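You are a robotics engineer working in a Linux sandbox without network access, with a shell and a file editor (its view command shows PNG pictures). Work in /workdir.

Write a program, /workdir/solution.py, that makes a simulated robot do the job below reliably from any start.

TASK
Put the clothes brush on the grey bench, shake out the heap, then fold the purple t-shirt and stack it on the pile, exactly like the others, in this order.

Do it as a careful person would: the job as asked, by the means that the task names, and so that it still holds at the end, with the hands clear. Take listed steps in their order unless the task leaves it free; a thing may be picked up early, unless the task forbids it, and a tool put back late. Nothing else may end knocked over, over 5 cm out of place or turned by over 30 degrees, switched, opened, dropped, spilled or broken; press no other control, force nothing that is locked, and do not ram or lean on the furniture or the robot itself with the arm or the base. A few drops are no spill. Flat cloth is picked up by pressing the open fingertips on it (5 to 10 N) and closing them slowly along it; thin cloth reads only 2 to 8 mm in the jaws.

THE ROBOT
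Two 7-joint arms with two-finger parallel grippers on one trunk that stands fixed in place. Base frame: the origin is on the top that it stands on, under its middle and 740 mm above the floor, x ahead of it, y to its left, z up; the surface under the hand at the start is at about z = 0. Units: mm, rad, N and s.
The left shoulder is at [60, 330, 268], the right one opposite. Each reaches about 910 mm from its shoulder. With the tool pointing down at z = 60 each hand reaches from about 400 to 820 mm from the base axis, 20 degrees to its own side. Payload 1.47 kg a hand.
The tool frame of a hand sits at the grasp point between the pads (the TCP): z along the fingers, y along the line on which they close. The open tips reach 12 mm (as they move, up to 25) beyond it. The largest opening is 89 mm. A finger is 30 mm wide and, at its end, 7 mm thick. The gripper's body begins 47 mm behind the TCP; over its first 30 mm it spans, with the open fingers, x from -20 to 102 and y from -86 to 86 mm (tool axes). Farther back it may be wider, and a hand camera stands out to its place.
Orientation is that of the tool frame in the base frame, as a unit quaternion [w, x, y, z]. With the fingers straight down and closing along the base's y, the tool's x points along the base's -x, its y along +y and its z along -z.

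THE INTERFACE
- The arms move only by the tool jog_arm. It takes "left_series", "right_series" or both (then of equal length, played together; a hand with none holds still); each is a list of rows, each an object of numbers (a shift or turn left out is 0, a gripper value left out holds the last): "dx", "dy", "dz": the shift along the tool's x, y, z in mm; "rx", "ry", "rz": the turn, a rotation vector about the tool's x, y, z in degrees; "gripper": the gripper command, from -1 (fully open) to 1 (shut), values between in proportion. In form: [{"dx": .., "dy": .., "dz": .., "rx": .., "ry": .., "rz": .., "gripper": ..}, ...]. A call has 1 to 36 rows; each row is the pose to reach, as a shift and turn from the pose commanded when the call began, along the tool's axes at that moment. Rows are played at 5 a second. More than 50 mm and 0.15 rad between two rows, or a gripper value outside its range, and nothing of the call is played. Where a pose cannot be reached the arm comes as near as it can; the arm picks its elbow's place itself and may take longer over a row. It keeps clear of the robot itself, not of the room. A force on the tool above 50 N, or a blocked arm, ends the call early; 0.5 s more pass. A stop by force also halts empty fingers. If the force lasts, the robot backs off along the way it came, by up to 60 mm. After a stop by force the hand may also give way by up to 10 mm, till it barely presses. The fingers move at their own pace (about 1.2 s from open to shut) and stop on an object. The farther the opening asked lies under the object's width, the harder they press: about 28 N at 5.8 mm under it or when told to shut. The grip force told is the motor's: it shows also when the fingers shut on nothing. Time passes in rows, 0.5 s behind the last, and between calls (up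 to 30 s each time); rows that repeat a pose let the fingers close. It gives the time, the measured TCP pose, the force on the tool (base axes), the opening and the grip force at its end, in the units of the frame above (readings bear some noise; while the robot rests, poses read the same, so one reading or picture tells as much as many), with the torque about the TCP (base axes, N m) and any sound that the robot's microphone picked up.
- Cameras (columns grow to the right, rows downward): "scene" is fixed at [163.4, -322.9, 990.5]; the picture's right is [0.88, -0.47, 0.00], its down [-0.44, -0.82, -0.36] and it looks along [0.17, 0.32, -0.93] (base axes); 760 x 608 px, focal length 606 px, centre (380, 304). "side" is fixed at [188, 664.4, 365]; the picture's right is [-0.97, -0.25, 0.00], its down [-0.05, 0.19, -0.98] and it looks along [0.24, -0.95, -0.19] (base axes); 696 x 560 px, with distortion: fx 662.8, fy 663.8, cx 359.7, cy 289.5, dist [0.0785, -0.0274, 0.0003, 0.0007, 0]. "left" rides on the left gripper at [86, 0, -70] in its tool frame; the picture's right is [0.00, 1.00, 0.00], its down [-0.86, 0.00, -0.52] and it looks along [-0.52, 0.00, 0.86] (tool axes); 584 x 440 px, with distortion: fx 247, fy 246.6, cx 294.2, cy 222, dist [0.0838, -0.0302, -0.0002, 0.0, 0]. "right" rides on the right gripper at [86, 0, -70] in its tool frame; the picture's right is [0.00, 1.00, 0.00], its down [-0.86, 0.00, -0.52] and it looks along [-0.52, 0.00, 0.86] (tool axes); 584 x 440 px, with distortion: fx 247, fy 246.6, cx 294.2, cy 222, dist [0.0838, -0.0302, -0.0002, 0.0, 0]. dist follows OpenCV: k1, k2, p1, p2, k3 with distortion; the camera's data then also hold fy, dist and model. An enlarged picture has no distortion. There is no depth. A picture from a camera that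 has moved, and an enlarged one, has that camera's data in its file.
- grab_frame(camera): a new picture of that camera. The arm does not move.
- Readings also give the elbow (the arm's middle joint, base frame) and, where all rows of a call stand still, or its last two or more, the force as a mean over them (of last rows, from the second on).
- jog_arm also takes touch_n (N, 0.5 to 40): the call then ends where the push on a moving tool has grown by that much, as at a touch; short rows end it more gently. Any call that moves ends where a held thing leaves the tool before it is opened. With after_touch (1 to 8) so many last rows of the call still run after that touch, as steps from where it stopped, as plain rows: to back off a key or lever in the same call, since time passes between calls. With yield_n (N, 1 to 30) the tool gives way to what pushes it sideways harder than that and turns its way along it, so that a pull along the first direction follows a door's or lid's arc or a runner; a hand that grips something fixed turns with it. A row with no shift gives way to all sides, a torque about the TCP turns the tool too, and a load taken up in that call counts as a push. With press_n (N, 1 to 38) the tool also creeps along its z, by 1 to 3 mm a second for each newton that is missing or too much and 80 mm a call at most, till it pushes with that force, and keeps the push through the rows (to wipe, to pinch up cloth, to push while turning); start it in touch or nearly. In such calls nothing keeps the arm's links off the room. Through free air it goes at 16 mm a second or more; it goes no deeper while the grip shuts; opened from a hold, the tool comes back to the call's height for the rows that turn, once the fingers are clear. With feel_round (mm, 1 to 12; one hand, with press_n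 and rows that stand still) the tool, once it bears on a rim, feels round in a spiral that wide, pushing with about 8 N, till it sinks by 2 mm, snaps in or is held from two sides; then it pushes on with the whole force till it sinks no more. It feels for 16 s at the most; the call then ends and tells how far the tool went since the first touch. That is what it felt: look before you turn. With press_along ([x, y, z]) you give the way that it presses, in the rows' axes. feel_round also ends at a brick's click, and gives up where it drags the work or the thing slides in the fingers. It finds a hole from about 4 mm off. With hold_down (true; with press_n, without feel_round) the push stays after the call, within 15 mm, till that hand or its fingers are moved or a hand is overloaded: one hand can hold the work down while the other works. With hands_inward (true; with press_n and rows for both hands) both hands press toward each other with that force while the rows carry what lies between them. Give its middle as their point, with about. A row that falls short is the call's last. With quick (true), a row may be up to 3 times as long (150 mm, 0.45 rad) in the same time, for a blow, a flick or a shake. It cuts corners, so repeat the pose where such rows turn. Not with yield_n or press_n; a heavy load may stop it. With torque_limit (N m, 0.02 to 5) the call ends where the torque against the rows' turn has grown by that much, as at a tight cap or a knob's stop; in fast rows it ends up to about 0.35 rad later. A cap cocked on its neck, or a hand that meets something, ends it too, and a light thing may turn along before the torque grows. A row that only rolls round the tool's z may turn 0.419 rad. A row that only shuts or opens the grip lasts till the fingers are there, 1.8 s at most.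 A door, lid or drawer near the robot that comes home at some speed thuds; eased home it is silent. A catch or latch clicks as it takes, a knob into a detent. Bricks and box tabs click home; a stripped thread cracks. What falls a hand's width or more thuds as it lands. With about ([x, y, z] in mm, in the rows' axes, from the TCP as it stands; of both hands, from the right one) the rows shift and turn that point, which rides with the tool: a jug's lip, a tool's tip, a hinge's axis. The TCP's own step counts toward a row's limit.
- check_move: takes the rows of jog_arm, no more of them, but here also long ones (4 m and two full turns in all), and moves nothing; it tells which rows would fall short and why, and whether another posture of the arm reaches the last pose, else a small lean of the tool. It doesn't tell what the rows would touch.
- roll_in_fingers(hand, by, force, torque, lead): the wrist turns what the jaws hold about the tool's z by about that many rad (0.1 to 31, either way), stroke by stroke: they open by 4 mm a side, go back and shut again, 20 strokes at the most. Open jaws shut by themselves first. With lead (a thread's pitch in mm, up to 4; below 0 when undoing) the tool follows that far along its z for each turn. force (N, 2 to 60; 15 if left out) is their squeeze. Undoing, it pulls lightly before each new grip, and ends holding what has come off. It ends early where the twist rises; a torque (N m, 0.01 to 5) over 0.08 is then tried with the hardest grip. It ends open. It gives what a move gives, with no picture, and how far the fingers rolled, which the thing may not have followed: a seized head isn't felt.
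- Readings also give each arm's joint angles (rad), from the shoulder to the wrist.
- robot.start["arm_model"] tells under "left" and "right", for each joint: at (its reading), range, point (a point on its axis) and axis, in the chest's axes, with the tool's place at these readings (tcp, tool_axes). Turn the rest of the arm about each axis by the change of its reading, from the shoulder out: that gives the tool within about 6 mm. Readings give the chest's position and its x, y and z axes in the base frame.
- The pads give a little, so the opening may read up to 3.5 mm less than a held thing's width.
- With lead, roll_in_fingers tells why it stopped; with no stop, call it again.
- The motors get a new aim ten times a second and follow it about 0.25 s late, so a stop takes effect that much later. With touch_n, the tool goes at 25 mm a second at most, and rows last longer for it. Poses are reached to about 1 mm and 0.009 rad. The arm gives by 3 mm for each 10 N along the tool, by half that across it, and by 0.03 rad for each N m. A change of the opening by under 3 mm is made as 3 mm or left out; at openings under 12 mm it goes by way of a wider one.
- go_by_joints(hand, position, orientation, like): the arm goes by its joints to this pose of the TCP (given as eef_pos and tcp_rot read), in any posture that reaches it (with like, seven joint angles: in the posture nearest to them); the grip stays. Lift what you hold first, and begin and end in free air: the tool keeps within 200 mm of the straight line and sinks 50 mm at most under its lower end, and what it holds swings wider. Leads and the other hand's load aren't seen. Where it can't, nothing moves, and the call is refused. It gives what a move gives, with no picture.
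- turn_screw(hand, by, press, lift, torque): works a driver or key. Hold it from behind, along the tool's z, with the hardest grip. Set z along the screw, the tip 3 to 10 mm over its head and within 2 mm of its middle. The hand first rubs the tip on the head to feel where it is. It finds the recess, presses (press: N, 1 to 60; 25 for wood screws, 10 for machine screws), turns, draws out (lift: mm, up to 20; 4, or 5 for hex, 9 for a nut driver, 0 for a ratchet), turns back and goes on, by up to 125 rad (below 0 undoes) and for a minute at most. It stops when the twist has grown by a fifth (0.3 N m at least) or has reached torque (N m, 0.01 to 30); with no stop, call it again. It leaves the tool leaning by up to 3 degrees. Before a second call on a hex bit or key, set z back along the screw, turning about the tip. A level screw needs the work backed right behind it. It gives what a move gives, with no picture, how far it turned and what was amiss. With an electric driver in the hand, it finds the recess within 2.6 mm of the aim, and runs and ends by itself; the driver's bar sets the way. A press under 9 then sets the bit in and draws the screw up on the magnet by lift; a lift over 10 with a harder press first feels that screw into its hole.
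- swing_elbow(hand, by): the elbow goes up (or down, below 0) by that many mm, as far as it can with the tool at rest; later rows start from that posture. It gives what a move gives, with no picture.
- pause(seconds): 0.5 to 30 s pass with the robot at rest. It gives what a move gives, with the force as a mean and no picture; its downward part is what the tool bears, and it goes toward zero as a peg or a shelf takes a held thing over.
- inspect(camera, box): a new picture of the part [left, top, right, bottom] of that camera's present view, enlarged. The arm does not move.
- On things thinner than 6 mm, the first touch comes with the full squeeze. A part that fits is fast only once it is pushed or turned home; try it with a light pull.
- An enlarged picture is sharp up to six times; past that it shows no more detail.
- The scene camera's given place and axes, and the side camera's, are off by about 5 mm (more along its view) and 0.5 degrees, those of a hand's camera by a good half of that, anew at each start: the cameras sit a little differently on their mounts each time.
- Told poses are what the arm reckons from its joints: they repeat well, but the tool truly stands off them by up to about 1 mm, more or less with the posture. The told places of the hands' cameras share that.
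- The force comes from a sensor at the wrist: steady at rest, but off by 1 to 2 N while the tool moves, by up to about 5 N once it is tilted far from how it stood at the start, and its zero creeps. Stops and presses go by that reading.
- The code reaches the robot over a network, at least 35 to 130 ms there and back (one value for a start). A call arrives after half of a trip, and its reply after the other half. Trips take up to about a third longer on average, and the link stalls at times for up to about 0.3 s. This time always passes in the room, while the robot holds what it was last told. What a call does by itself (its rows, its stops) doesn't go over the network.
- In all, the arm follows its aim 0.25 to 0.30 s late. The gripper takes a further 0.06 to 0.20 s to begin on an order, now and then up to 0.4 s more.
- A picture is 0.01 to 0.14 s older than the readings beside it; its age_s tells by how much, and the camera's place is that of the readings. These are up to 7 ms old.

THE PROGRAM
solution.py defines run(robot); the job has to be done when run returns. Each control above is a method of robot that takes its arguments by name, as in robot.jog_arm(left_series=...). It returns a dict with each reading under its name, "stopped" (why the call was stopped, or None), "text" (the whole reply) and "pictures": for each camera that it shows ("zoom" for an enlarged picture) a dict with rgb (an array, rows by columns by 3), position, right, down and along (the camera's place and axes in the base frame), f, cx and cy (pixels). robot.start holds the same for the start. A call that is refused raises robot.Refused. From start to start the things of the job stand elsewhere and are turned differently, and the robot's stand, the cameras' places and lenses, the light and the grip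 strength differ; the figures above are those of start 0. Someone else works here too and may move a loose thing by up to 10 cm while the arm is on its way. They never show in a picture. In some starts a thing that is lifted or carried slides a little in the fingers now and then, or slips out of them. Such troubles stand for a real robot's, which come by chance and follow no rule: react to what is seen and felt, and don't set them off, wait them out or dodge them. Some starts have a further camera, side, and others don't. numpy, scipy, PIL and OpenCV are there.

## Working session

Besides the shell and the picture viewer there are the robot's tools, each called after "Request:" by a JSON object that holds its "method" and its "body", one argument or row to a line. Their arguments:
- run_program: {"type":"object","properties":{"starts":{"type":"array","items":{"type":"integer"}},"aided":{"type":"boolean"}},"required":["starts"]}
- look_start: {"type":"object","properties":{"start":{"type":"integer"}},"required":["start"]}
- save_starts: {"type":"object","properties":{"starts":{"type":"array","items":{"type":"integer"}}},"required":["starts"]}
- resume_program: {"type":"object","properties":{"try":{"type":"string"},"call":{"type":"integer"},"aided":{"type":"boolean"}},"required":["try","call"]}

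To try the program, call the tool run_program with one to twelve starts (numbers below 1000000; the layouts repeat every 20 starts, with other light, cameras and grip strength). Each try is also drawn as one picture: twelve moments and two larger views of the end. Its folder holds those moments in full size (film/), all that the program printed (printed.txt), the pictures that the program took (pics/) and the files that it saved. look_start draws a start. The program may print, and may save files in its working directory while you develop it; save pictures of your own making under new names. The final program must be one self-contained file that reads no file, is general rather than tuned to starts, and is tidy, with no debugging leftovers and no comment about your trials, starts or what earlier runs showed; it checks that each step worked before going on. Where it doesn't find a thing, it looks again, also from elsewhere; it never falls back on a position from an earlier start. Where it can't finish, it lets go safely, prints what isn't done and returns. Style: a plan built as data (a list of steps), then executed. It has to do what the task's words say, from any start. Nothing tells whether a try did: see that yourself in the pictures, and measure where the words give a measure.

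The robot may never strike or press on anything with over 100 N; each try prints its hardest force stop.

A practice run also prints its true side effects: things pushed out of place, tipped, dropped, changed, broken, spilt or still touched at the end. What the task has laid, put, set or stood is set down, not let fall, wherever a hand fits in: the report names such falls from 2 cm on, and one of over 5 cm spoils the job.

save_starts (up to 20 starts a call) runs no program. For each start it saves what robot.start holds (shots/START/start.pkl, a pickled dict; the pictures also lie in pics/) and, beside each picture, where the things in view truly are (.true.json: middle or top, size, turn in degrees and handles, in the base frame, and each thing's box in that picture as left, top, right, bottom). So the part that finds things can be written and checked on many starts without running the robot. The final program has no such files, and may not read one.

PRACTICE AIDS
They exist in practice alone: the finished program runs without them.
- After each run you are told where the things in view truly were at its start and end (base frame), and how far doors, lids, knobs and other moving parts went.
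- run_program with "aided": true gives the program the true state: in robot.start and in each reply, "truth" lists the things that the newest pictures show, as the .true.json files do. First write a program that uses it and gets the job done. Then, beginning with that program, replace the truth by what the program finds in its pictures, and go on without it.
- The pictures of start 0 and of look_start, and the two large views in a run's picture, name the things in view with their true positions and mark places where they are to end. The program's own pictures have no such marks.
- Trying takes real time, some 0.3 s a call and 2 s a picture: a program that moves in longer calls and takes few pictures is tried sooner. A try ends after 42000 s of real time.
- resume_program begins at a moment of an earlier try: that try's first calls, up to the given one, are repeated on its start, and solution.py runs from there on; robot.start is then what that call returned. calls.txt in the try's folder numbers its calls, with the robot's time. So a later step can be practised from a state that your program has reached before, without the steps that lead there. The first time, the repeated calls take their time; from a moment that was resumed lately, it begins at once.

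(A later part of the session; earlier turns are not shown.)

```bash
cd /workdir && sed -n 331,640p dev/p4.py; cat dev/dbg.py
```

```text
        return start, end

    def pinch_tail(self, start, end):
        """Take the end of the trailed shirt with the right hand, if it hung at full length."""
        view = View(self.look({"right": start + 0.3 * (end - start)}, z=280, heading=0), 6.0, self.room)
        if area(opened(view.mask("shirt"), 20)) < 15000:
            return False
        tip, inward, _ = Shirt(view).tip(direction(bearing(start - end)))
        place = tip + 26 * direction(inward)
        strain, heading = self.easiest("right", place, inward)
        if length(place - end) < 0.6 * length(start - end) or strain == math.inf:
            return False
        self.pinch({"right": (place, heading)}, top=8)
        return True

    def shake_out(self):
        """The lowest point of a hanging shirt is a corner, so end with a corner in each hand."""
        corner, self.corner = self.corner, None
        if corner:
            self.pinch({self.work_with("left"): corner})
        by_corner = bool(corner) or self.pinch_edge(range(-180, 180, 15))
        for _ in range(4):
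            start, end = self.shake_and_trail(*((840, 300) if by_corner else (740, 160)))
            if by_corner and self.pinch_tail(start, end):
                self.stretch(540)
                return self.lay_away(470)
            self.arms.move({"left": [{"place": end + [110, 20], "z": 40}, {"opening": 60}, {}, {"z": 200}]}, speed=70)
            self.pinch_edge(bearing(start - end) + np.array([-15, 0, 15]))
            by_corner = True
        raise Trouble("the shirt does not hang loose")

    def stretch(self, width, shakes=2):
        """Lift the shirt, draw the hands apart till it pulls, and shake it."""
        self.arms.carry([{"z": 100}, {"place": [HANG_X + 40, self.hem_y + 320], "z": 580, "angle": 90, "width": width}, {}], speed=80)
        if not self.arms.carry([{"width": 820}], speed=5, touch_n=3):
            raise Trouble("the shirt does not come taut")
        width = self.arms.bar()[5] - 6
        up, down = {"z": 580}, {"z": 490}
        self.arms.carry([{"width": width - 10}, *[down, down, up, up] * shakes, {"width": width}], speed=FAST)

    def lay_away(self, depth):
        """Lay the stretched shirt down so that the hands end at the wall."""
        y, width = sum(self.lane) / 2, self.arms.bar()[5]
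        start, end = np.array([HANG_X, y]), np.array([self.room.back - 68, y])
        slope_from = np.clip(depth - 15, end[0] - start[0], 520)
        self.lay(start, end, slope_from, 14, min(width, self.lane[1] - self.lane[0] - 50))
        self.note_hold(end, width, -1, slope_from - (end[0] - start[0]))

    def lay_toward(self):
        """Lay the stretched shirt down so that the hands end near the robot; what hung on the far side ends on top."""
        y, width = self.hem_y + 312, self.arms.bar()[5]
        start, end = np.array([self.room.back - 75, y]), np.array([self.nearest_x([y + width / 2, y - width / 2]), y])
        self.arms.carry([{"place": [min(start[0], 420), y], "z": 530}, {"place": start + [27, 0], "z": 515}, {}])
        self.lay(start, end, length(end - start) - 10, 14)
        self.note_hold(end - [PLEAT, 0], width, 1)

    # ------------------------------------------------------------ spreading

    def see_fit(self):
        self.fit = Fit.best(self.see_shirt(), self.hold)
        self.face_up |= self.fit.face_up()

    def best_pair(self):
        """Of the landmarks in sight, the two that bring the shirt nearest to lying spread with its hem to the right."""
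        ranks = {("shoulder", True): 0, ("sleeve", False): 2, ("shoulder", False): 2.5, ("sleeve", True): 3}
        spots, options = self.fit.spots() if self.fit.score > 150 else {}, []
        pinches = {key: self.easiest("right" if key[0] == "hem" else "left", *spots[key][:2]) for key in spots}
        upper = [key for key in spots if key[0] != "hem" and pinches[key][0] < math.inf]
        for left, right in itertools.product(upper, spots.keys() & {("hem", 1), ("hem", -1)}):
            span = spots[left][0] - spots[right][0]
            if length(span) > 230 and span[1] > -40 and pinches[right][0] < math.inf:
                ends = np.array([np.multiply(LANDMARKS[name][0], [1, side]) for name, side in (left, right)])
                cost = ranks[left[0], left[1] == right[1]] + 2.5 * (length(ends - self.fit.held).max() < 110)
                cost += sum(spots[key][2] + pinches[key][0] / 80 for key in (left, right))
                options.append((cost, ends, {hand: (spots[key][0], pinches[key][1]) for key, hand in zip((left, right), HANDS)}))
        if options:
            return min(options, key=lambda option: option[0])[1:]
        if upper:
            key = min(upper, key=lambda key: (key[0] == "sleeve") + spots[key][2] + pinches[key][0] / 80)
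            self.corner = spots[key][0], pinches[key][1]
        raise Trouble("no corners of the shirt can be made out that would bring its hem to the right")

    def spread(self):
        """Take better and better pairs of corners, till the shirt lies flat along the bench."""
        for _ in range(5):
            self.see_fit()
            if self.fit.fold_ends() is not None:
                return
            ends, spots = self.best_pair()
            self.pinch(spots)
            self.stretch(length(ends[1] - ends[0]) - 80)
            if ends[0, 1] * ends[1, 1] > 0:
                self.lay_toward()
            else:
                self.lay_away(np.abs((PATTERN - ends[0]) @ direction(bearing(ends[1] - ends[0]) + 90)).max())
        raise Trouble("the shirt does not come to lie flat")

    # ------------------------------------------------------------ folding

    def pinch_line(self, ends):
        """Pinch a line along the bench: its shoulder end with the left hand, its hem end with the right."""
        axis = bearing(ends[1] - ends[0])
        self.pinch({hand: (end, self.easiest(hand, end, axis, 45)[1]) for hand, end in zip(HANDS, ends)})

    def fold_first_side(self):
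        """Lifted by its far fold line and laid toward the robot, the shirt turns over, with that side folded onto it."""
        for _ in range(4):
            ends, turns_over = self.fit.fold_ends(), self.hold.trail[0] > 0
            if ends is None:
                raise Trouble("the shirt does not lie spread")
            face_up = self.face_up != turns_over
            self.pinch_line(ends)
            self.stretch(length(ends[1] - ends[0]) - 10, shakes=0)
            self.lay_toward()
            self.face_up = face_up
            self.see_fit()
            if turns_over and not self.face_up and self.second_fold() is not None:
                return
        raise Trouble("the first side does not fold")

    def second_fold(self):
        """Where to pinch the sleeve and the hem, and where to bring them; None unless the first fold is straight and in its place."""
        ends, shirt = self.fit.fold_ends(), self.fit.shirt
        if ends is None:
            return None
        fold = shirt.edge[(shirt.normals[:, 0] < -0.8) & (shirt.edge[:, 1] < ends[0, 1]) & (shirt.edge[:, 1] > ends[1, 1])]
        if len(fold) < 40:
            return None
        line = np.polyfit(fold[:, 1], fold[:, 0], 1)
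        halves = ends[:, 0] - FOLD_ENDS[:, 1] - np.polyval(line, ends[:, 1])
        if np.abs(np.polyval(line, fold[:, 1]) - fold[:, 0]).max() > 20 or (np.abs(halves - PACKET[1] / 2) > [28, 40]).any():
            return None
        spots = {hand: self.side_grip(hand, anchor, points) for hand, anchor, points in zip(HANDS, FOLD_ENDS, (SLEEVE_GRIPS, HEM_GRIPS))}
        if not all(spots.values()):
            return None
        grips, across = np.array([place for place, _ in spots.values()]), direction(-math.degrees(math.atan(line[0])))
        beyond = (grips[:, 0] - np.polyval(line, grips[:, 1])) * across[0] - np.clip(2 * halves[0], PACKET[1] - 12, PACKET[1])
        return spots, beyond, across

    def side_grip(self, hand, anchor, points):
        """The place and heading of an early one of some points on the pattern's far side that lies well on the cloth."""
        side, options = [1, self.fit.free_side()], [(math.inf, 0, None)]
        for rank, place in enumerate(self.fit.locate(anchor * side, spread=170, share=0).place(points * side), 1):
            strain, heading = self.easiest(hand, place, 90)
            if value_at(self.fit.shirt.depth, place) > 18:
                options.append((strain + 10 * rank, rank, (place, heading)))
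        return min(options)[2]

    def fold_second_side(self):
        spots, beyond, across = self.second_fold()
        self.pinch(spots)
        paths = {}
        for (hand, (grip, _)), radius in zip(spots.items(), beyond):
            way = 2 * radius - PLEAT - 8
            paths[hand] = [{"place": grip - share * way * across, "z": 16 + rise * (0.6 * radius - 5)}
                           for share, rise in ((0.03, 0.2), (0.25, 0.8), (0.55, 1.0), (0.85, 0.6), (1.0, 0.05))]
            paths[hand] += [{}, {"opening": 36}, {}, {"z": 130}]
        self.arms.move(paths, speed=35)
        self.seen = self.see_shirt(z=8)
        self.strip = self.seen.folded(90)
        self.check_shape(self.seen, self.strip, (660, PACKET[1]), (45, 24), 18)

    def check_shape(self, shirt, box, size, tolerance, stray):
        if (np.abs(np.subtract(box.size, size)) > tolerance).any():
            raise Trouble(f"the folded shirt measures {box.size[0]:.0f} by {box.size[1]:.0f} mm")
        if np.abs(box.local(shirt.edge)[:, 1]).max() > box.size[1] / 2 + stray:
            raise Trouble("a part of the shirt sticks out")

    def end_spots(self, box, end, bite):
        """Where the inner fingers go at the two corners of an end; the left hand takes the far one."""
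        edge = box.local(self.seen.edge) * [end, 1]
        sides = edge[np.abs(edge[:, 0] - box.size[0] / 2 + 78) < 34, 1]
        spots = {}
        for hand, across in zip(HANDS, (sides.min() + SCOOP["inset"], sides.max() - SCOOP["inset"])):
            along = edge[np.abs(edge[:, 1] - across) < 10, 0].max()
            spots[hand] = box.at(end * (along - bite), across)
        return spots

    def see_collar(self, angle):
        """The middle of the strip at its collar's points, seen by the hands that hold up its hem; or None."""
        view, hands = View([self.picture(hand) for hand in HANDS], 6.0, self.room), self.arms.bar()[:2]
        local = turned(MAP[opened(view.mask("shirt"), 15)] - hands, -angle)
        local = local[(local[:, 0] > 60) & (np.abs(local[:, 1]) < 220)]
        if len(local) < 1500:
            return None
        tip = np.percentile(local[:, 0], 99.7)
        sides = np.percentile(local[np.abs(local[:, 0] - tip + 70) < 20, 1], [2, 98])
        beyond = hands + turned([[tip + 12, sides.mean() + across] for across in (-70, 70)], angle)
        return hands + turned([tip, sides.mean()], angle) if value_at(view.seen, beyond).any() else None

    def fold_hem_over(self):
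        """The strip is drawn along till both hands will reach its collar; then its hem goes over in a low arc."""
        self.find_pile(self.pile.middle)
        strip, z = self.strip, SCOOP["arc"]
        self.scoop(strip, -1, SCOOP["hem_bite"], SCOOP["hem_thick"], SCOOP["hem_slant"])
        start, collar = self.arms.bar()[:2], strip.at(strip.size[0] / 2)
        pull = max(collar[1] - COLLAR_Y, 50)
        turn = np.array([max(start[0], 325 + 0.1 * pull), start[1] + 50 - pull])
        angle = bearing(collar - turn)
        collar, along = collar - pull * direction(angle), direction(angle)
        self.arms.carry([{"z": 40, "speed": SLOW}, {"place": (3 * start + turn) / 4, "z": 85, "slant": 0},
                         {"place": turn, "z": z, "angle": angle - 90}])
        for before in (260, 200, 150):
            self.arms.carry([{"place": collar - before * along}, {}])
            if (seen := self.see_collar(angle)) is not None:
                break
        else:
            raise Trouble("the collar is not in sight")
        end = seen - (SCOOP["short"] + SCOOP["hem_bite"]) * along
        self.arms.carry([{"place": end - 90 * along, "z": z - 25, "slant": -10}, {"place": end - 30 * along, "z": 70},
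                         *self.smoothing_release(end, 30, angle)])
        self.packet = Box(seen - PACKET[0] / 2 * along, PACKET, angle)
        self.see_packet("left", self.packet.at(70))

    def see_packet(self, hand, above):
        heights = 12 + PILE_HEIGHT * np.clip(1.2 - self.pile.distance(MAP) / 80, 0, 1)
        self.seen = Shirt(View(self.look({self.work_with(hand): above}, z=370), heights, self.room))
        self.packet = self.seen.folded(self.packet.angle)
        self.check_shape(self.seen, self.packet, PACKET, (30, 24), 15)

    def stack(self):
        """Hung by its open end and laid down away from the robot, the packet turns face up."""
        packet, pile = self.packet, self.pile
        self.scoop(packet, 1, SCOOP["bite"], SCOOP["thick"], SCOOP["slant"])
        bar = self.arms.bar()
        hang = packet.local(bar[:2])[0] + packet.size[0] / 2
        ahead, z = direction(pile.angle), PILE_HEIGHT + hang
        end = pile.at(hang - packet.size[0] / 2)
        start = end - (hang - 14 + SCOOP["early"]) * ahead
        turn = pile.angle + 180 - packet.angle
        lifted = bar[:2] - 0.8 * hang * direction(packet.angle)
        self.arms.carry([{"z": 45, "speed": SLOW}, {"place": lifted, "z": min(z + 10, 340), "slant": 0},
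                         {"place": [min(lifted[0], self.room.back - 400), lifted[1]], "angle": bar[4] + turn},
                         {"z": z + 25, "slant": 40}, {"place": [max(start[0], 240), start[1]]},
                         {"place": start, "z": z + 15, "speed": 35}, {}, {}])
        self.arms.carry([{"z": z - 22, "speed": SLOW}, {"place": end - 35 * ahead, "z": PILE_HEIGHT + 48, "slant": SCOOP["end_slant"]},
                         *self.smoothing_release(end, PILE_HEIGHT + 26, pile.angle)])
        self.packet = pile
        self.see_packet("right", pile.middle)
        if np.abs(pile.local(self.packet.corners()) - pile.local(pile.corners())).max() > 22:
            raise Trouble("the shirt does not lie square on the pile")
        if area(self.seen.print) < 450:
            raise Trouble("the shirt does not lie face up")

    # ------------------------------------------------------------ ending

    def let_go(self):
        """Put down whatever is held, and open the hands above it."""
        hands = [hand for hand in HANDS if self.arms.opening[hand] < 25]
        self.arms.holding.clear()
        if not hands:
            return
        stages = [([{"z": min(130, *(self.arms.pose(hand)[2] for hand in hands))}], {"speed": STEADY}),
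                  ([{"z": 20}], {"speed": 5, "touch_n": 4}), ([{"opening": 60}, {}, {"z": 220}], {"speed": STEADY})]
        for path, options in stages:
            with contextlib.suppress(Trouble, self.robot.Refused):
                self.arms.move(dict.fromkeys(hands, path), **options)

    def clear_hands(self):
        self.rest(*HANDS)


@dataclass
class Step:
    name: str
    action: callable
    tries: int = 3
    back_to: str = None         # where to go on after a failure; by default this step is repeated


PLAN = [
    Step("look over the bench", Job.survey),
    Step("put the brush on the bench", Job.put_brush_on_bench, tries=5),
    Step("make room", Job.park_tray, tries=4),
    Step("shake out the heap", Job.shake_out, tries=5),
    Step("spread the shirt", Job.spread, tries=6, back_to="shake out the heap"),
    Step("fold the first side", Job.fold_first_side, tries=4, back_to="spread the shirt"),
    Step("fold the second side", Job.fold_second_side, back_to="shake out the heap"),
    Step("fold the hem over", Job.fold_hem_over, back_to="shake out the heap"),
    Step("stack the shirt on the pile", Job.stack, back_to="shake out the heap"),
    Step("put the tray back", Job.return_tray),
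    Step("clear the hands", Job.clear_hands),
]


def run(robot):
    job = Job(robot)
    names = [step.name for step in PLAN]
    failures = dict.fromkeys(names, 0)
    index = 0
    while index < len(PLAN):
        step = PLAN[index]
        try:
            step.action(job)
            print(f"done: {step.name}")
            index += 1
        except (Trouble, robot.Refused) as trouble:
            print(f"could not {step.name}: {trouble}")
            failures[step.name] += 1
            if job.room:
                job.let_go()
            if failures[step.name] >= step.tries:
                print("not done: " + ", ".join(names[index:]))
                return
            index = names.index(step.back_to or step.name)


import time as _time, functools as _ft, traceback as _tb, builtins as _bi
DBG = dict(mock=None, limit=None, job=None, n=0, hours=2.4)
_run = run
class _Limit(BaseException): pass
def _fmt(v):
    if isinstance(v, np.ndarray): return str(v.round(1).tolist())
    if isinstance(v, (float, np.floating)): return f'{v:.1f}'
    if isinstance(v, dict): return '{' + ', '.join(f'{k}: {_fmt(x)}' for k, x in v.items()) + '}'
    if isinstance(v, (list, tuple)): return '(' + ', '.join(map(_fmt, v)) + ')'
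    if isinstance(v, Box): return f'Box{_fmt((v.middle, v.size, v.angle))}'
    if isinstance(v, (str, int, bool, type(None), np.integer, np.bool_)): return str(v)
    return type(v).__name__
PLAN[8].tries = 1
def log(*a): _bi.print(f"{DBG['job'].arms.now['clock']:6.1f}", *map(_fmt, a), file=DBG['log'], flush=True)
def _after(cls, name, fn):
    old = getattr(cls, name)
    @_ft.wraps(old)
    def new(self, *a, **k):
        r = old(self, *a, **k)
        try: fn(self, r, *a, **k)
        except Exception: log('dbg error', _tb.format_exc())
        return r
    setattr(cls, name, new)
def _image(shirt):
    v = shirt.view
    im = np.clip(np.exp(np.dstack([v.light + v.tint[..., 1], v.light, v.light + v.tint[..., 0]])) * 190 * v.seen[..., None], 0, 255).astype('u1')
    for c in to_cells(shirt.edge): im[c[1], c[0]] = (0, 255, 255)
    return im
def _save(im, tag):
    r = DBG['job'].room; a, b = to_cells([r.near + 60, r.left - 1120]), to_cells([r.back + 20, r.left + 40]); a = np.maximum(a, 0)
    im = np.ascontiguousarray(im[a[1]:b[1], a[0]:b[0]][::-1, ::-1]); DBG['n'] += 1
    cv2.putText(im, f"{DBG['n']} {DBG['job'].arms.now['clock']:.0f}s {tag}", (3, 14), 0, .45, (0, 255, 0)); cv2.imwrite(f"d{DBG['n']:02d}.png", im)
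def _shirt(self, r, *a, **k):
    DBG['shirt'] = self; _save(_image(self), f'area {area(self.mask) / 1000:.0f} hid {self.hidden:.0f}')
def _fit(self, r, *a, **k):
    f = self.fit; im = _image(f.shirt)
    for part, c in ((f.main, (0, 255, 0)), (f.flap, (255, 200, 0))):
        for p in to_cells(part.place(SEAM)[f.flat(part) > 0]): im[p[1], p[0]] = c
    cv2.polylines(im, [to_cells(f.hold.ends)], False, (0, 0, 255))
    for p in to_cells(f.shirt.printed()): im[p[1], p[0]] = (255, 255, 255)
    spots = f.spots()
    for s in spots.values(): cv2.circle(im, to_cells(s[0]).tolist(), 4, (0, 128, 255))
    DBG['n'] -= 1; _save(im, f'fit {f.score:.0f} up {f.face_up()} hid {f.shirt.hidden:.0f}')
    log('FIT', DBG['n'], f.score, 'held', f.held, 'up', f.face_up(), 'ends', f.fold_ends(), list(spots))
    if m := DBG['mock']:
        log('   true held', DBG.get('held'))
def _send(self, r, rows, options):
    n = self.now; DBG['calls'] = DBG.get('calls', 0) + 1
    log('  jog', len(rows), options, n['stopped'] or '', *[f"| {h[0]} {self.pose(h)[:5].round().astype(int).tolist()} gap {self.gap(h)} g{n[h + '_grip_force']} F{n[h + '_force']} e{np.round(n[h + '_elbow']).astype(int).tolist()}" for h in rows[0]])
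    if 'short' in n['text'] or ('press_n' not in options and not n['stopped'] and any(length(self.tcp(h)[0] - rows[-1][h][0]) > 5 for h in rows[-1])):
        log('   TEXT', [self.tcp(h)[0] - rows[-1][h][0] for h in rows[-1]], {k: v for k, v in n.items() if not k.startswith(('left_', 'right_', 'chest', 'pict', 'text', 'truth'))}, n['text'][:520].replace('\n', ' / '), *[n[h + '_joint angles'].__repr__() for h in HANDS])
    if (m := DBG['mock']) and all(m.att.values()): DBG['held'] = np.array([m.c.U[m.att[h][0]].mean(0)[::-1] for h in HANDS])
    if DBG['limit'](): raise _Limit
_after(Shirt, '__init__', _shirt); _after(Job, 'see_fit', _fit); _after(Arms, 'send', _send)
def _trace(name):
    old = getattr(Job, name)
    @_ft.wraps(old)
    def new(self, *a, **k):
        log('>', name, a, k or '')
        r = old(self, *a, **k)
        if r is not None: log('<', name, r)
        return r
    setattr(Job, name, new)
for _n in 'find grasp free_place pinch scoop lay shake_and_trail stretch lay_toward lay_away best_pair second_fold check_shape note_hold carry_tray see_collar end_spots'.split():
    if hasattr(Job, _n): _trace(_n)
def _step(step):
    old = step.action
    def new(job):
        DBG['job'] = job; DBG['step'] = step.name; log('=====', step.name, f"real {(_time.time() - DBG['t0']) / 60:.0f} min")
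        if DBG['mock']: DBG['mock'].tag = step.name
        if step.name == DBG.get('until'): raise _Limit
        try: return old(job)
        except Exception as e: log('!!!!!', step.name, repr(e)); raise
    step.action = new
for _s in PLAN: _step(_s)
def _shot(job, tag):
    if DBG['mock']: return
    DBG['s'] = DBG.get('s', 0) + 1; ims = []
    for cam in ('scene', 'side'):
        if cam in job.robot.start['pictures']: ims.append(cv2.resize(job.robot.grab_frame(camera=cam)['pictures'][cam]['rgb'][..., ::-1], (700, 560)))
    im = np.hstack(ims); cv2.putText(im, f"s{DBG['s']} {job.arms.now['clock']:.0f}s {tag}", (3, 550), 0, .9, (0, 255, 0), 2); cv2.imwrite(f"s{DBG['s']:02d}.jpg", im); log('SHOT', DBG['s'], tag)
for _n in ('shake_and_trail', 'stretch', 'see_shirt', 'see_packet', 'scoop', 'see_collar'): _after(Job, _n, lambda self, r, *a, _n=_n, **k: _shot(self, _n))
_after(Arms, 'unwind', lambda self, r, hand, *a: log('UNWIND', hand, self.now[hand + '_joint angles']))
_carry = Arms.carry
def _carry2(self, path, **k):
    job = DBG['job']
    if DBG.get('step', '').startswith(('stack', 'fold the hem')) and path[0].get('z') in (40, 45):
        bar = self.bar(); _carry(self, [path[0], {'place': bar[:2] + 0.15 * (path[1]['place'] - bar[:2]), 'z': 95}], **k); _shot(job, 'lifted')
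        if not DBG['mock']: [job.robot.grab_frame(camera=h) for h in HANDS]
        r = _carry(self, path[1:], **k)
        if DBG['step'].startswith('stack'): _shot(job, 'hang')
        return r
    return _carry(self, path, **k)
Arms.carry = _carry2
_check = Job.check_shape
def _check2(self, shirt, box, size, tolerance, stray):
    try: _check(self, shirt, box, size, tolerance, stray)
    except Trouble as t:
        log('LENIENT', str(t)); _check(self, shirt, box, size, (90, 90) if size[0] < 500 else (70, 45), 90 if size[0] < 500 else 60)
Job.check_shape = _check2
_A, _B, _C = dict(short=35., bite=44.), dict(short=48., bite=54.), dict(short=60., bite=64.)
_VAR = {0:_A,1:_B,2:_B,3:_C,4:_B,5:_A,6:_C,7:_A,8:_C,10:_B,13:_A,18:_B,14:_C,17:_A,15:_B}
def run(robot):
    import os, re
    SCOOP.update(_VAR.get(int(re.findall(r'\d+', os.getcwd())[-1]) % 20, {}))
    DBG.update(log=open('log.txt', 'w'), n=0, t0=_time.time())
    if not DBG['mock']: DBG['limit'] = lambda: _time.time() - DBG['t0'] > DBG['hours'] * 3600 or DBG['job'].arms.now['clock'] > DBG.get('clock', 1e9)
    try: _run(robot)
    except _Limit: print('limit')
```

```bash
cd /workdir && cut -c1-150 runs/013_start38/log.txt | sed -n 1,400p | grep -v "^ *[0-9.]* < " | awk '/shake out/{f=1} f' | cut -c1-118 | head -150
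```

```text
  85.4 ===== shake out the heap real 2 min
  87.4   jog 5 {quick: True}  | l [330, 519, 321, 33, 8] gap 88.8 g0.0 F[-0.1, 0.0, 0.1] e[-71, 294, 533] | r [294, -5
  88.8 UNWIND right (-0.8, -0.6, 0.0, 2.2, 0.0, 1.4, 0.3)
  90.7   jog 3 {quick: True}  | l [347, 493, 324, 27, 10] gap 88.8 g0.1 F[0.0, 0.0, 0.2] e[-81, 296, 528] | r [387, -3
  92.8 UNWIND right (-0.1, -0.7, 0.0, 2.3, 0.0, 1.3, 0.8)
  94.3   jog 5 {quick: True}  | l [417, 374, 340, 0, 22] gap 88.8 g0.1 F[-0.3, 0.1, 0.2] e[-100, 320, 519] | r [405, 1
  95.9   jog 4 {quick: True}  | l [356, 498, 339, 0, 22] gap 88.8 g0.1 F[0.1, -0.3, 0.5] e[-122, 307, 502] | r [277, -
  97.0 UNWIND left (-0.5, -0.8, -0.0, 2.5, 0.0, 1.1, -0.5)
  98.4 UNWIND right (0.9, -0.8, 0.0, 2.4, 0.0, 1.1, 0.9)
  98.4 SHOT 1 see_shirt
 100.5   jog 5 {quick: True}  | r [388, -304, 324, -22, 0] gap 88.8 g0.1 F[0.2, 0.2, -0.1] e[-24, -406, 543]
 101.9 UNWIND right (0.1, -0.5, -0.0, 2.2, 0.0, 1.5, 0.5)
 103.4   jog 4 {quick: True}  | r [299, -561, 311, -44, 0] gap 88.8 g0.0 F[-0.1, 0.1, -0.1] e[-55, -325, 543]
 104.8 UNWIND right (-0.7, -0.5, -0.0, 2.2, -0.0, 1.4, 0.0)
 104.8 > pinch ({left: ([365.8, -74.2], -59.6)}) {top: 10.0}
 106.0   jog 3 {quick: True}  | l [367, 212, 239, -30, 11] gap 59.5 g0.1 F[-0.5, -0.1, 0.2] e[-101, 294, 516]
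 106.9 UNWIND left (-0.2, -0.8, 0.5, 2.6, 0.4, 1.1, -0.5)
 108.6   jog 4 {quick: True}  | l [366, -76, 140, -60, 0] gap 59.5 g0.0 F[-0.7, 0.0, 0.0] e[190, 288, 533]
 110.6 UNWIND left (1.0, 0.2, -0.1, 2.0, 0.0, 1.0, -0.1)
 111.8   jog 3 {}  | l [368, -76, 14, -60, 0] gap 59.5 g0.0 F[0.2, -0.1, 0.5] e[158, 193, 514]
 115.8   jog 7 {press_n: 6}  | l [368, -76, 7, -59, 0] gap 9.6 g19.4 F[0.7, 0.6, 5.7] e[160, 189, 510]
 115.8 > shake_and_trail (740, 160) 
 124.5   jog 36 {quick: True}  | l [370, 307, 196, -8, 0] gap 8.5 g16.9 F[-0.1, -0.4, 0.0] e[-38, 407, 538]
 125.6   jog 2 {quick: True}  | l [369, 345, 160, 3, 0] gap 8.5 g16.7 F[-0.2, -0.2, 0.0] e[-34, 396, 543]
 125.6 SHOT 2 shake_and_trail
 130.5   jog 12 {quick: True}  | l [480, 365, 200, 3, 0] gap 60.1 g0.1 F[-0.3, -0.1, 0.0] e[65, 359, 564]
 132.7   jog 4 {quick: True}  | l [450, 370, 265, 2, 10] gap 88.8 g0.1 F[0.0, -0.1, 0.3] e[-20, 400, 546] | r [387, -2
 134.8 UNWIND left (0.0, -0.5, -0.1, 2.3, -0.1, 1.1, -0.0)
 136.9 UNWIND right (0.1, -0.7, 0.0, 2.3, 0.0, 1.3, 0.5)
 139.1   jog 4 {quick: True}  | l [418, 373, 340, 0, 22] gap 88.8 g0.1 F[-0.1, -0.2, 0.0] e[-100, 335, 519] | r [407, 
 140.6   jog 4 {quick: True}  | l [356, 498, 340, 0, 22] gap 88.8 g0.0 F[-0.1, -0.4, 0.1] e[-128, 319, 499] | r [275, 
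 142.6 UNWIND left (-0.5, -0.8, -0.0, 2.5, 0.0, 1.1, -0.5)
 143.8 UNWIND right (0.9, -0.8, 0.0, 2.4, 0.0, 1.1, 0.9)
 143.8 SHOT 3 see_shirt
 146.7   jog 5 {quick: True}  | r [389, -300, 324, -22, 0] gap 88.8 g0.0 F[0.2, 0.2, 0.0] e[-22, -406, 544]
 148.8 UNWIND right (0.1, -0.5, 0.0, 2.2, 0.0, 1.5, 0.5)
 150.9   jog 4 {quick: True}  | r [302, -559, 311, -44, 0] gap 88.8 g0.1 F[0.1, 0.1, -0.1] e[-53, -326, 543]
 153.1 UNWIND right (-0.7, -0.5, -0.0, 2.2, -0.0, 1.4, 0.0)
 153.1 > pinch ({left: ([270.4, -34.8], -64.3)}) {top: 10.0}
 155.1   jog 3 {quick: True}  | l [372, 220, 243, -31, 11] gap 59.5 g0.0 F[-0.3, -0.1, 0.1] e[-99, 296, 517]
 156.8 UNWIND left (-0.2, -0.8, 0.5, 2.6, 0.4, 1.1, -0.5)
 158.2   jog 4 {quick: True}  | l [269, -35, 140, -64, 0] gap 59.5 g0.2 F[-0.6, -0.8, 0.2] e[15, 266, 555]
 160.4 UNWIND left (1.0, -0.1, 0.0, 2.3, 0.0, 0.9, -0.1)
 161.6   jog 3 {}  | l [269, -35, 15, -64, 0] gap 59.5 g0.1 F[0.0, -0.3, 0.5] e[116, 236, 545]
 166.4   jog 7 {press_n: 6}  | l [270, -36, 5, -64, 1] gap 5.6 g13.1 F[-0.3, 0.4, 6.2] e[120, 230, 542]
 166.4 > shake_and_trail (840, 300) 
 175.3   jog 36 {quick: True}  | l [352, 217, 411, -30, 9] gap 5.6 g12.2 F[-0.6, -0.4, -0.2] e[-40, 426, 531]
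 177.0   jog 5 {quick: True}  | l [370, 346, 301, 3, 0] gap 5.6 g12.3 F[-0.1, -0.4, -0.1] e[-52, 407, 533]
 177.0 SHOT 4 shake_and_trail
 178.6   jog 4 {quick: True}  | r [380, -253, 297, -23, 10] gap 88.8 g0.0 F[0.3, 0.2, 0.1] e[-90, -250, 512]
 179.7 UNWIND right (-0.1, -0.7, 0.2, 2.4, 0.2, 1.2, 0.5)
 181.1   jog 4 {quick: True}  | r [229, 29, 280, 0, 22] gap 88.8 g0.0 F[0.2, 0.3, -0.5] e[-120, -350, 504]
 182.2 UNWIND right (0.6, -0.7, 0.5, 2.5, 0.4, 0.9, 0.8)
 182.2 > pinch ({right: ([297.1, -57.4], 85.5)}) {top: 8}
 184.2   jog 6 {quick: True}  | r [297, -58, 138, 86, 0] gap 60.1 g0.1 F[0.0, 0.0, 0.1] e[31, -342, 564]
 186.1   jog 3 {}  | r [298, -58, 12, 85, 0] gap 60.1 g0.1 F[-0.1, 0.1, 0.2] e[108, -280, 557]
 193.7   jog 7 {press_n: 6}  | r [298, -57, 6, 85, 0] gap 5.2 g20.0 F[-0.7, 0.3, 5.1] e[113, -277, 556]
 193.7 > stretch (540) 
 197.3   jog 11 {quick: True}  | l [275, 435, 580, 13, 10] gap 5.6 g12.1 F[-0.1, -0.8, -0.4] e[-40, 380, 544] | r [274
 202.3   jog 29 {touch_n: 3} stopped in row 22 (left hand): the force on the tool changed by as much as was asked; the
 206.2   jog 15 {quick: True}  | l [275, 527, 580, 13, 12] gap 6.0 g12.8 F[0.1, -2.8, -0.6] e[-32, 391, 545] | r [274,
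 208.1 UNWIND left (-0.7, -0.4, -0.0, 1.3, -0.0, 2.0, -0.5)
 208.1 SHOT 5 stretch
 208.1 > lay_away (470) 
 208.1 > lay ([235.0, 101.4], [619.5, 101.4], 455.0, 14, 724.6) 
 216.1   jog 28 {}  | l [619, 463, 103, 13, 28] gap 36.4 g0.0 F[-0.3, -0.5, -0.2] e[171, 381, 539] | r [619, -262, 105
 216.1 > note_hold ([619.5, 101.4], 724.6, -1, 70.5) 
 216.1 ===== spread the shirt real 58 min
 218.7   jog 6 {quick: True}  | l [511, 415, 276, 6, 12] gap 82.4 g0.0 F[-0.2, 0.1, 0.2] e[47, 296, 563] | r [506, -11
 220.2   jog 4 {quick: True}  | l [417, 374, 340, 0, 22] gap 88.8 g0.1 F[0.1, 0.1, 0.4] e[-80, 232, 512] | r [407, 15,
 222.2 UNWIND left (-0.1, -0.7, -0.0, 2.4, -0.0, 1.1, -0.1)
 224.7   jog 4 {quick: True}  | l [355, 499, 339, 0, 22] gap 88.8 g0.0 F[-0.5, -0.3, 0.0] e[-120, 296, 503] | r [274, 
 226.6 UNWIND left (-0.5, -0.8, 0.0, 2.5, 0.0, 1.1, -0.5)
 228.4   jog 4 {quick: True}  | l [387, 294, 339, 0, 10] gap 88.8 g0.2 F[0.2, -1.1, -0.1] e[-79, 260, 522] | r [335, -
 229.7 UNWIND left (0.1, -0.7, 0.0, 2.3, -0.0, 1.3, 0.1)
 231.7   jog 3 {quick: True}  | l [351, 89, 341, 0, 22] gap 88.8 g0.1 F[-0.3, -0.2, -0.1] e[-95, 355, 521] | r [391, -
 233.6 UNWIND left (0.7, -0.7, 0.0, 2.4, 0.0, 1.1, 0.7)
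 235.7 UNWIND right (0.2, -0.8, -0.0, 2.5, -0.0, 1.1, 0.2)
 235.7 SHOT 6 see_shirt
 235.7 FIT 9 767.9 held [[186.8, 335.2], [619.9, -245.8]] up True ends None ((hem, -1), (shoulder, 1), (shoulder, -1),
 235.7 > best_pair () 
 235.7 > pinch ({left: ([276.7, 112.8], -13.8), right: ([620.0, -250.0], 17.2)}) 
 238.2   jog 4 {quick: True}  | l [276, 113, 135, -14, 0] gap 60.1 g0.0 F[-0.1, -0.2, 0.3] e[-5, 389, 552] | r [619, -
 239.7   jog 4 {}  | l [276, 113, 9, -14, 0] gap 60.1 g0.0 F[-0.2, 0.0, 0.4] e[78, 310, 564] | r [620, -250, 10, 17, 2
 248.5   jog 9 {press_n: 6}  | l [277, 112, 5, -14, 0] gap 4.4 g19.4 F[-0.5, 0.4, 8.6] e[83, 305, 564] | r [623, -248,
 248.5 > stretch (477.4) 
 251.3   jog 7 {quick: True}  | l [270, 279, 341, -36, 0] gap 4.4 g19.7 F[0.0, -0.1, 0.1] e[-90, 464, 488] | r [451, -
 251.3    TEXT ([-1.0, 2.0, -2.7], [0.2, 1.6, -5.0]) {stopped: None, clock: 251.3, left joints allow a turn about the 
 253.8   jog 7 {quick: True}  | l [276, 403, 581, -58, 0] gap 4.4 g19.6 F[-0.3, -0.5, -0.8] e[21, 422, 548] | r [276, 
 256.9   jog 35 {touch_n: 3} stopped in row 12 (right hand): the force on the tool changed by as much as was asked; th
 260.3   jog 14 {quick: True}  | l [276, 450, 580, -58, 0] gap 4.4 g20.5 F[-0.1, -2.7, -1.0] e[20, 426, 547] | r [276,
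 260.3 SHOT 7 stretch
 260.3 > lay_toward () 
 265.5   jog 22 {}  | l [639, 443, 515, -58, 68] gap 4.0 g19.5 F[0.1, -1.9, -0.7] e[22, 491, 516] | r [641, -129, 517,
 265.5 > lay ([612.5, 157.0], [245.0, 157.0], 357.5, 14) 
 273.5   jog 31 {}  | l [245, 440, 103, -58, -4] gap 36.0 g0.0 F[0.1, -0.2, 0.7] e[-165, 466, 408] | r [246, -129, 104
 273.5 > note_hold ([225.0, 157.0], 570.5, 1) 
 276.1   jog 6 {quick: True}  | l [418, 374, 339, 0, 22] gap 88.8 g0.1 F[-0.1, -0.1, 0.1] e[-96, 413, 508] | r [406, 1
 277.5 UNWIND left (-0.1, -0.7, 0.0, 2.4, -0.0, 1.1, -0.1)
 279.3   jog 4 {quick: True}  | l [356, 498, 340, 0, 22] gap 88.8 g0.1 F[0.1, 0.0, -0.2] e[-120, 296, 503] | r [274, -
 279.3 SHOT 8 see_shirt
 279.3 FIT 12 519.5 held [[82.8, -184.4], [653.2, -192.4]] up True ends [[540.0, 466.8], [556.9, -93.9]] ((hem, 1), (h
 279.3 ===== fold the first side real 76 min
 279.3 > pinch ({left: ([540.0, 466.8], 91.7), right: ([556.9, -93.9], 91.7)}) 
 282.2   jog 4 {quick: True}  | l [478, 478, 205, 61, 8] gap 60.1 g0.0 F[0.0, -0.3, 0.4] e[58, 327, 566] | r [462, -80
 283.5   jog 3 {quick: True}  | l [540, 467, 135, 92, 0] gap 60.1 g0.1 F[-0.6, -0.3, -0.1] e[158, 362, 547] | r [557, 
 285.5   jog 3 {}  | l [541, 466, 10, 92, 0] gap 60.1 g0.1 F[-0.2, 0.1, 0.0] e[217, 381, 516] | r [558, -94, 10, 91, 0
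 295.1   jog 7 {press_n: 6}  | l [543, 467, 5, 92, 0] gap 4.4 g5.4 F[-0.2, -0.8, 6.0] e[220, 381, 514] | r [559, -93, 
 295.1 > stretch (551.0) {shakes: 0}
 298.7   jog 11 {quick: True}  | l [276, 440, 576, 90, 0] gap 4.4 g5.2 F[-0.1, -0.6, -0.7] e[20, 318, 563] | r [275, -
 300.9   jog 27 {touch_n: 3} stopped in row 8 (left hand): the force on the tool changed by as much as was asked; the 
 301.9   jog 2 {quick: True}  | l [275, 469, 577, 90, 0] gap 4.4 g4.9 F[-0.2, -2.0, -0.8] e[28, 324, 564] | r [275, -1
 301.9 SHOT 9 stretch
 301.9 > lay_toward () 
 305.9   jog 16 {}  | l [640, 459, 513, 90, 68] gap 4.0 g4.9 F[-0.1, -2.4, -0.7] e[28, 317, 564] | r [640, -147, 513, 
 305.9 > lay ([612.5, 157.0], [230.0, 157.0], 372.5, 14) 
 313.3   jog 30 {}  | l [230, 458, 103, 90, -4] gap 35.6 g0.1 F[0.2, 0.2, 0.4] e[-86, 246, 513] | r [231, -146, 103, 9
 313.3 > note_hold ([210.0, 157.0], 606.9, 1) 
 316.2   jog 7 {quick: True}  | l [417, 373, 339, 0, 22] gap 88.4 g0.1 F[-0.1, -0.1, -0.1] e[-101, 345, 518] | r [409,
 318.7   jog 4 {quick: True}  | l [355, 498, 340, 0, 22] gap 88.4 g0.1 F[0.0, 0.1, 0.0] e[-133, 334, 495] | r [275, -5
 320.0 UNWIND left (-0.5, -0.8, 0.0, 2.5, 0.0, 1.1, -0.5)
 320.0 SHOT 10 see_shirt
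 320.0 FIT 15 888.6 held [[33.0, -130.9], [639.8, -140.0]] up False ends [[492.9, 447.6], [497.8, -129.6]] ((hem, 1), 
 320.0 > second_fold () 
 320.0 ===== fold the second side real 87 min
 320.0 > second_fold () 
 320.0 > pinch ({left: ([589.8, 368.2], 90.0), right: ([565.8, -126.4], 90.0)}) 
 323.0   jog 4 {quick: True}  | l [510, 412, 204, 60, 8] gap 59.5 g0.0 F[-0.2, -0.3, 0.3] e[75, 311, 565] | r [465, -1
 324.3   jog 3 {quick: True}  | l [590, 368, 134, 90, 0] gap 59.5 g0.1 F[0.1, 0.0, 0.2] e[189, 378, 532] | r [566, -12
 326.3   jog 3 {}  | l [590, 368, 10, 90, 0] gap 59.5 g0.1 F[0.1, -0.1, 0.0] e[240, 396, 496] | r [568, -126, 11, 90, 
 335.5   jog 7 {press_n: 6}  | l [592, 367, 6, 90, 1] gap 6.4 g9.9 F[-0.1, -0.8, 6.2] e[241, 397, 494] | r [569, -124,
 341.6   jog 18 {}  | l [391, 365, 129, 90, 0] gap 36.4 g0.1 F[-0.2, 0.1, -0.2] e[15, 275, 557] | r [429, -129, 126, 9
 343.6   jog 7 {quick: True}  | l [417, 375, 340, 0, 22] gap 88.8 g0.0 F[0.0, -0.3, -0.1] e[-97, 304, 520] | r [408, 1
 346.1   jog 4 {quick: True}  | l [357, 497, 339, 0, 22] gap 88.8 g0.1 F[0.2, -0.3, 0.1] e[-115, 284, 505] | r [276, -
 346.1 SHOT 11 see_shirt
 346.1 > check_shape (Shirt, Box([356.3, 177.1], (675.3, 269.1), 91.6), (660, 280.0), (45, 24), 18) 
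 346.1 ===== fold the hem over real 94 min
 348.3   jog 5 {quick: True}  | l [270, 591, 310, 51, 0] gap 88.8 g0.1 F[0.1, -0.2, 0.1] e[-33, 289, 548]
 348.3 > find (pile, right, [388.6, -446.4], (340.0, 276.0), ((44.0, function))) 
 350.7   jog 5 {quick: True}  | r [389, -340, 340, -14, 16] gap 88.8 g0.1 F[0.5, 0.5, 0.1] e[-97, -405, 509]
 351.9 UNWIND right (-0.0, -0.8, 0.0, 2.4, 0.0, 1.2, 0.2)
 352.9   jog 2 {quick: True}  | r [381, -443, 341, -19, 22] gap 88.8 g0.0 F[0.2, 0.4, 0.3] e[-119, -309, 505]
 352.9 > scoop (Box([356.3, 177.1], (675.3, 269.1), 91.6), -1, 38.0, 7.0, 9.0) 
 352.9 > end_spots (Box([356.3, 177.1], (675.3, 269.1), 91.6), -1, 38.0) 
 354.4   jog 3 {quick: True}  | l [389, 329, 248, 33, 2] gap 57.6 g0.1 F[-0.3, 0.1, 0.1] e[-31, 297, 549] | r [377, -3
 356.2   jog 6 {quick: True}  | l [465, -148, 136, 2, 0] gap 57.6 g0.1 F[0.9, 0.3, 0.7] e[255, 190, 444] | r [269, -15
 358.5 UNWIND left (0.9, 0.7, 0.0, 1.2, -0.1, 1.3, 1.0)
 359.8   jog 3 {}  | l [466, -148, 10, 2, 0] gap 57.6 g0.2 F[-0.2, -0.1, 0.4] e[222, 135, 425] | r [269, -153, 9, 12, 
 361.4   jog 5 {press_n: 4.0}  | l [465, -149, 2, 1, 0] gap 58.0 g1.2 F[-1.1, 0.2, 4.4] e[222, 134, 423] | r [269, -15
 364.1   jog 10 {}  | l [462, -128, 6, 2, 0] gap 7.2 g8.5 F[-0.6, -0.6, 3.8] e[217, 137, 431] | r [267, -132, 8, 12, 0
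```

```bash
cd /workdir && ls runs/013_start38 | head -50 | tr '\n' ' '; ls -la --time-style=full-iso runs/013_start38/*.png runs/013_start38/*.jpg | awk '{print $7, $9}' | sort | cut -c1-8,19- | head -50; head -5 runs/013_start38/calls.txt | cut -c1-200
```

```text
calls.txt d01.png d02.png d03.png d04.png d05.png d06.png d07.png d08.png d09.png d10.png d11.png d12.png d13.png d14.png d15.png d16.png d17.png d18.png d19.png d20.png film film.png log.txt pics printed.txt s01.jpg s02.jpg s03.jpg s04.jpg s05.jpg s06.jpg s07.jpg s08.jpg s09.jpg s10.jpg s11.jpg s12.jpg s13.jpg s14.jpg s15.jpg s16.jpg s17.jpg s18.jpg s19.jpg solution.py 00:00:00 runs/013_start38/film.png
17:50:31 runs/013_start38/d01.png
17:50:31 runs/013_start38/d02.png
17:50:33 runs/013_start38/s01.jpg
18:02:24 runs/013_start38/s02.jpg
18:06:01 runs/013_start38/d03.png
18:06:01 runs/013_start38/d04.png
18:06:03 runs/013_start38/s03.jpg
18:17:21 runs/013_start38/s04.jpg
18:20:37 runs/013_start38/d05.png
18:40:54 runs/013_start38/s05.jpg
18:46:18 runs/013_start38/d06.png
18:46:24 runs/013_start38/d07.png
18:46:35 runs/013_start38/d08.png
18:46:37 runs/013_start38/s06.jpg
18:46:37 runs/013_start38/d09.png
18:58:50 runs/013_start38/s07.jpg
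19:04:25 runs/013_start38/d10.png
19:04:28 runs/013_start38/d11.png
19:04:30 runs/013_start38/s08.jpg
19:04:30 runs/013_start38/d12.png
19:12:21 runs/013_start38/s09.jpg
19:15:45 runs/013_start38/d13.png
19:15:49 runs/013_start38/d14.png
19:15:51 runs/013_start38/s10.jpg
19:15:51 runs/013_start38/d15.png
19:22:39 runs/013_start38/d16.png
19:22:43 runs/013_start38/d17.png
19:22:43 runs/013_start38/d18.png
19:22:44 runs/013_start38/s11.jpg
19:24:33 runs/013_start38/s12.jpg
19:25:18 runs/013_start38/s13.jpg
19:27:49 runs/013_start38/s14.jpg
19:29:52 runs/013_start38/d19.png
19:29:54 runs/013_start38/s15.jpg
19:32:44 runs/013_start38/s16.jpg
19:35:35 runs/013_start38/s17.jpg
19:46:09 runs/013_start38/s18.jpg
19:50:19 runs/013_start38/d20.png
19:50:21 runs/013_start38/s19.jpg
1 3.5 s go_by_joints
2 6.9 s go_by_joints
3 6.9 s grab_frame
4 7.0 s grab_frame
5 9.9 s jog_arm
```

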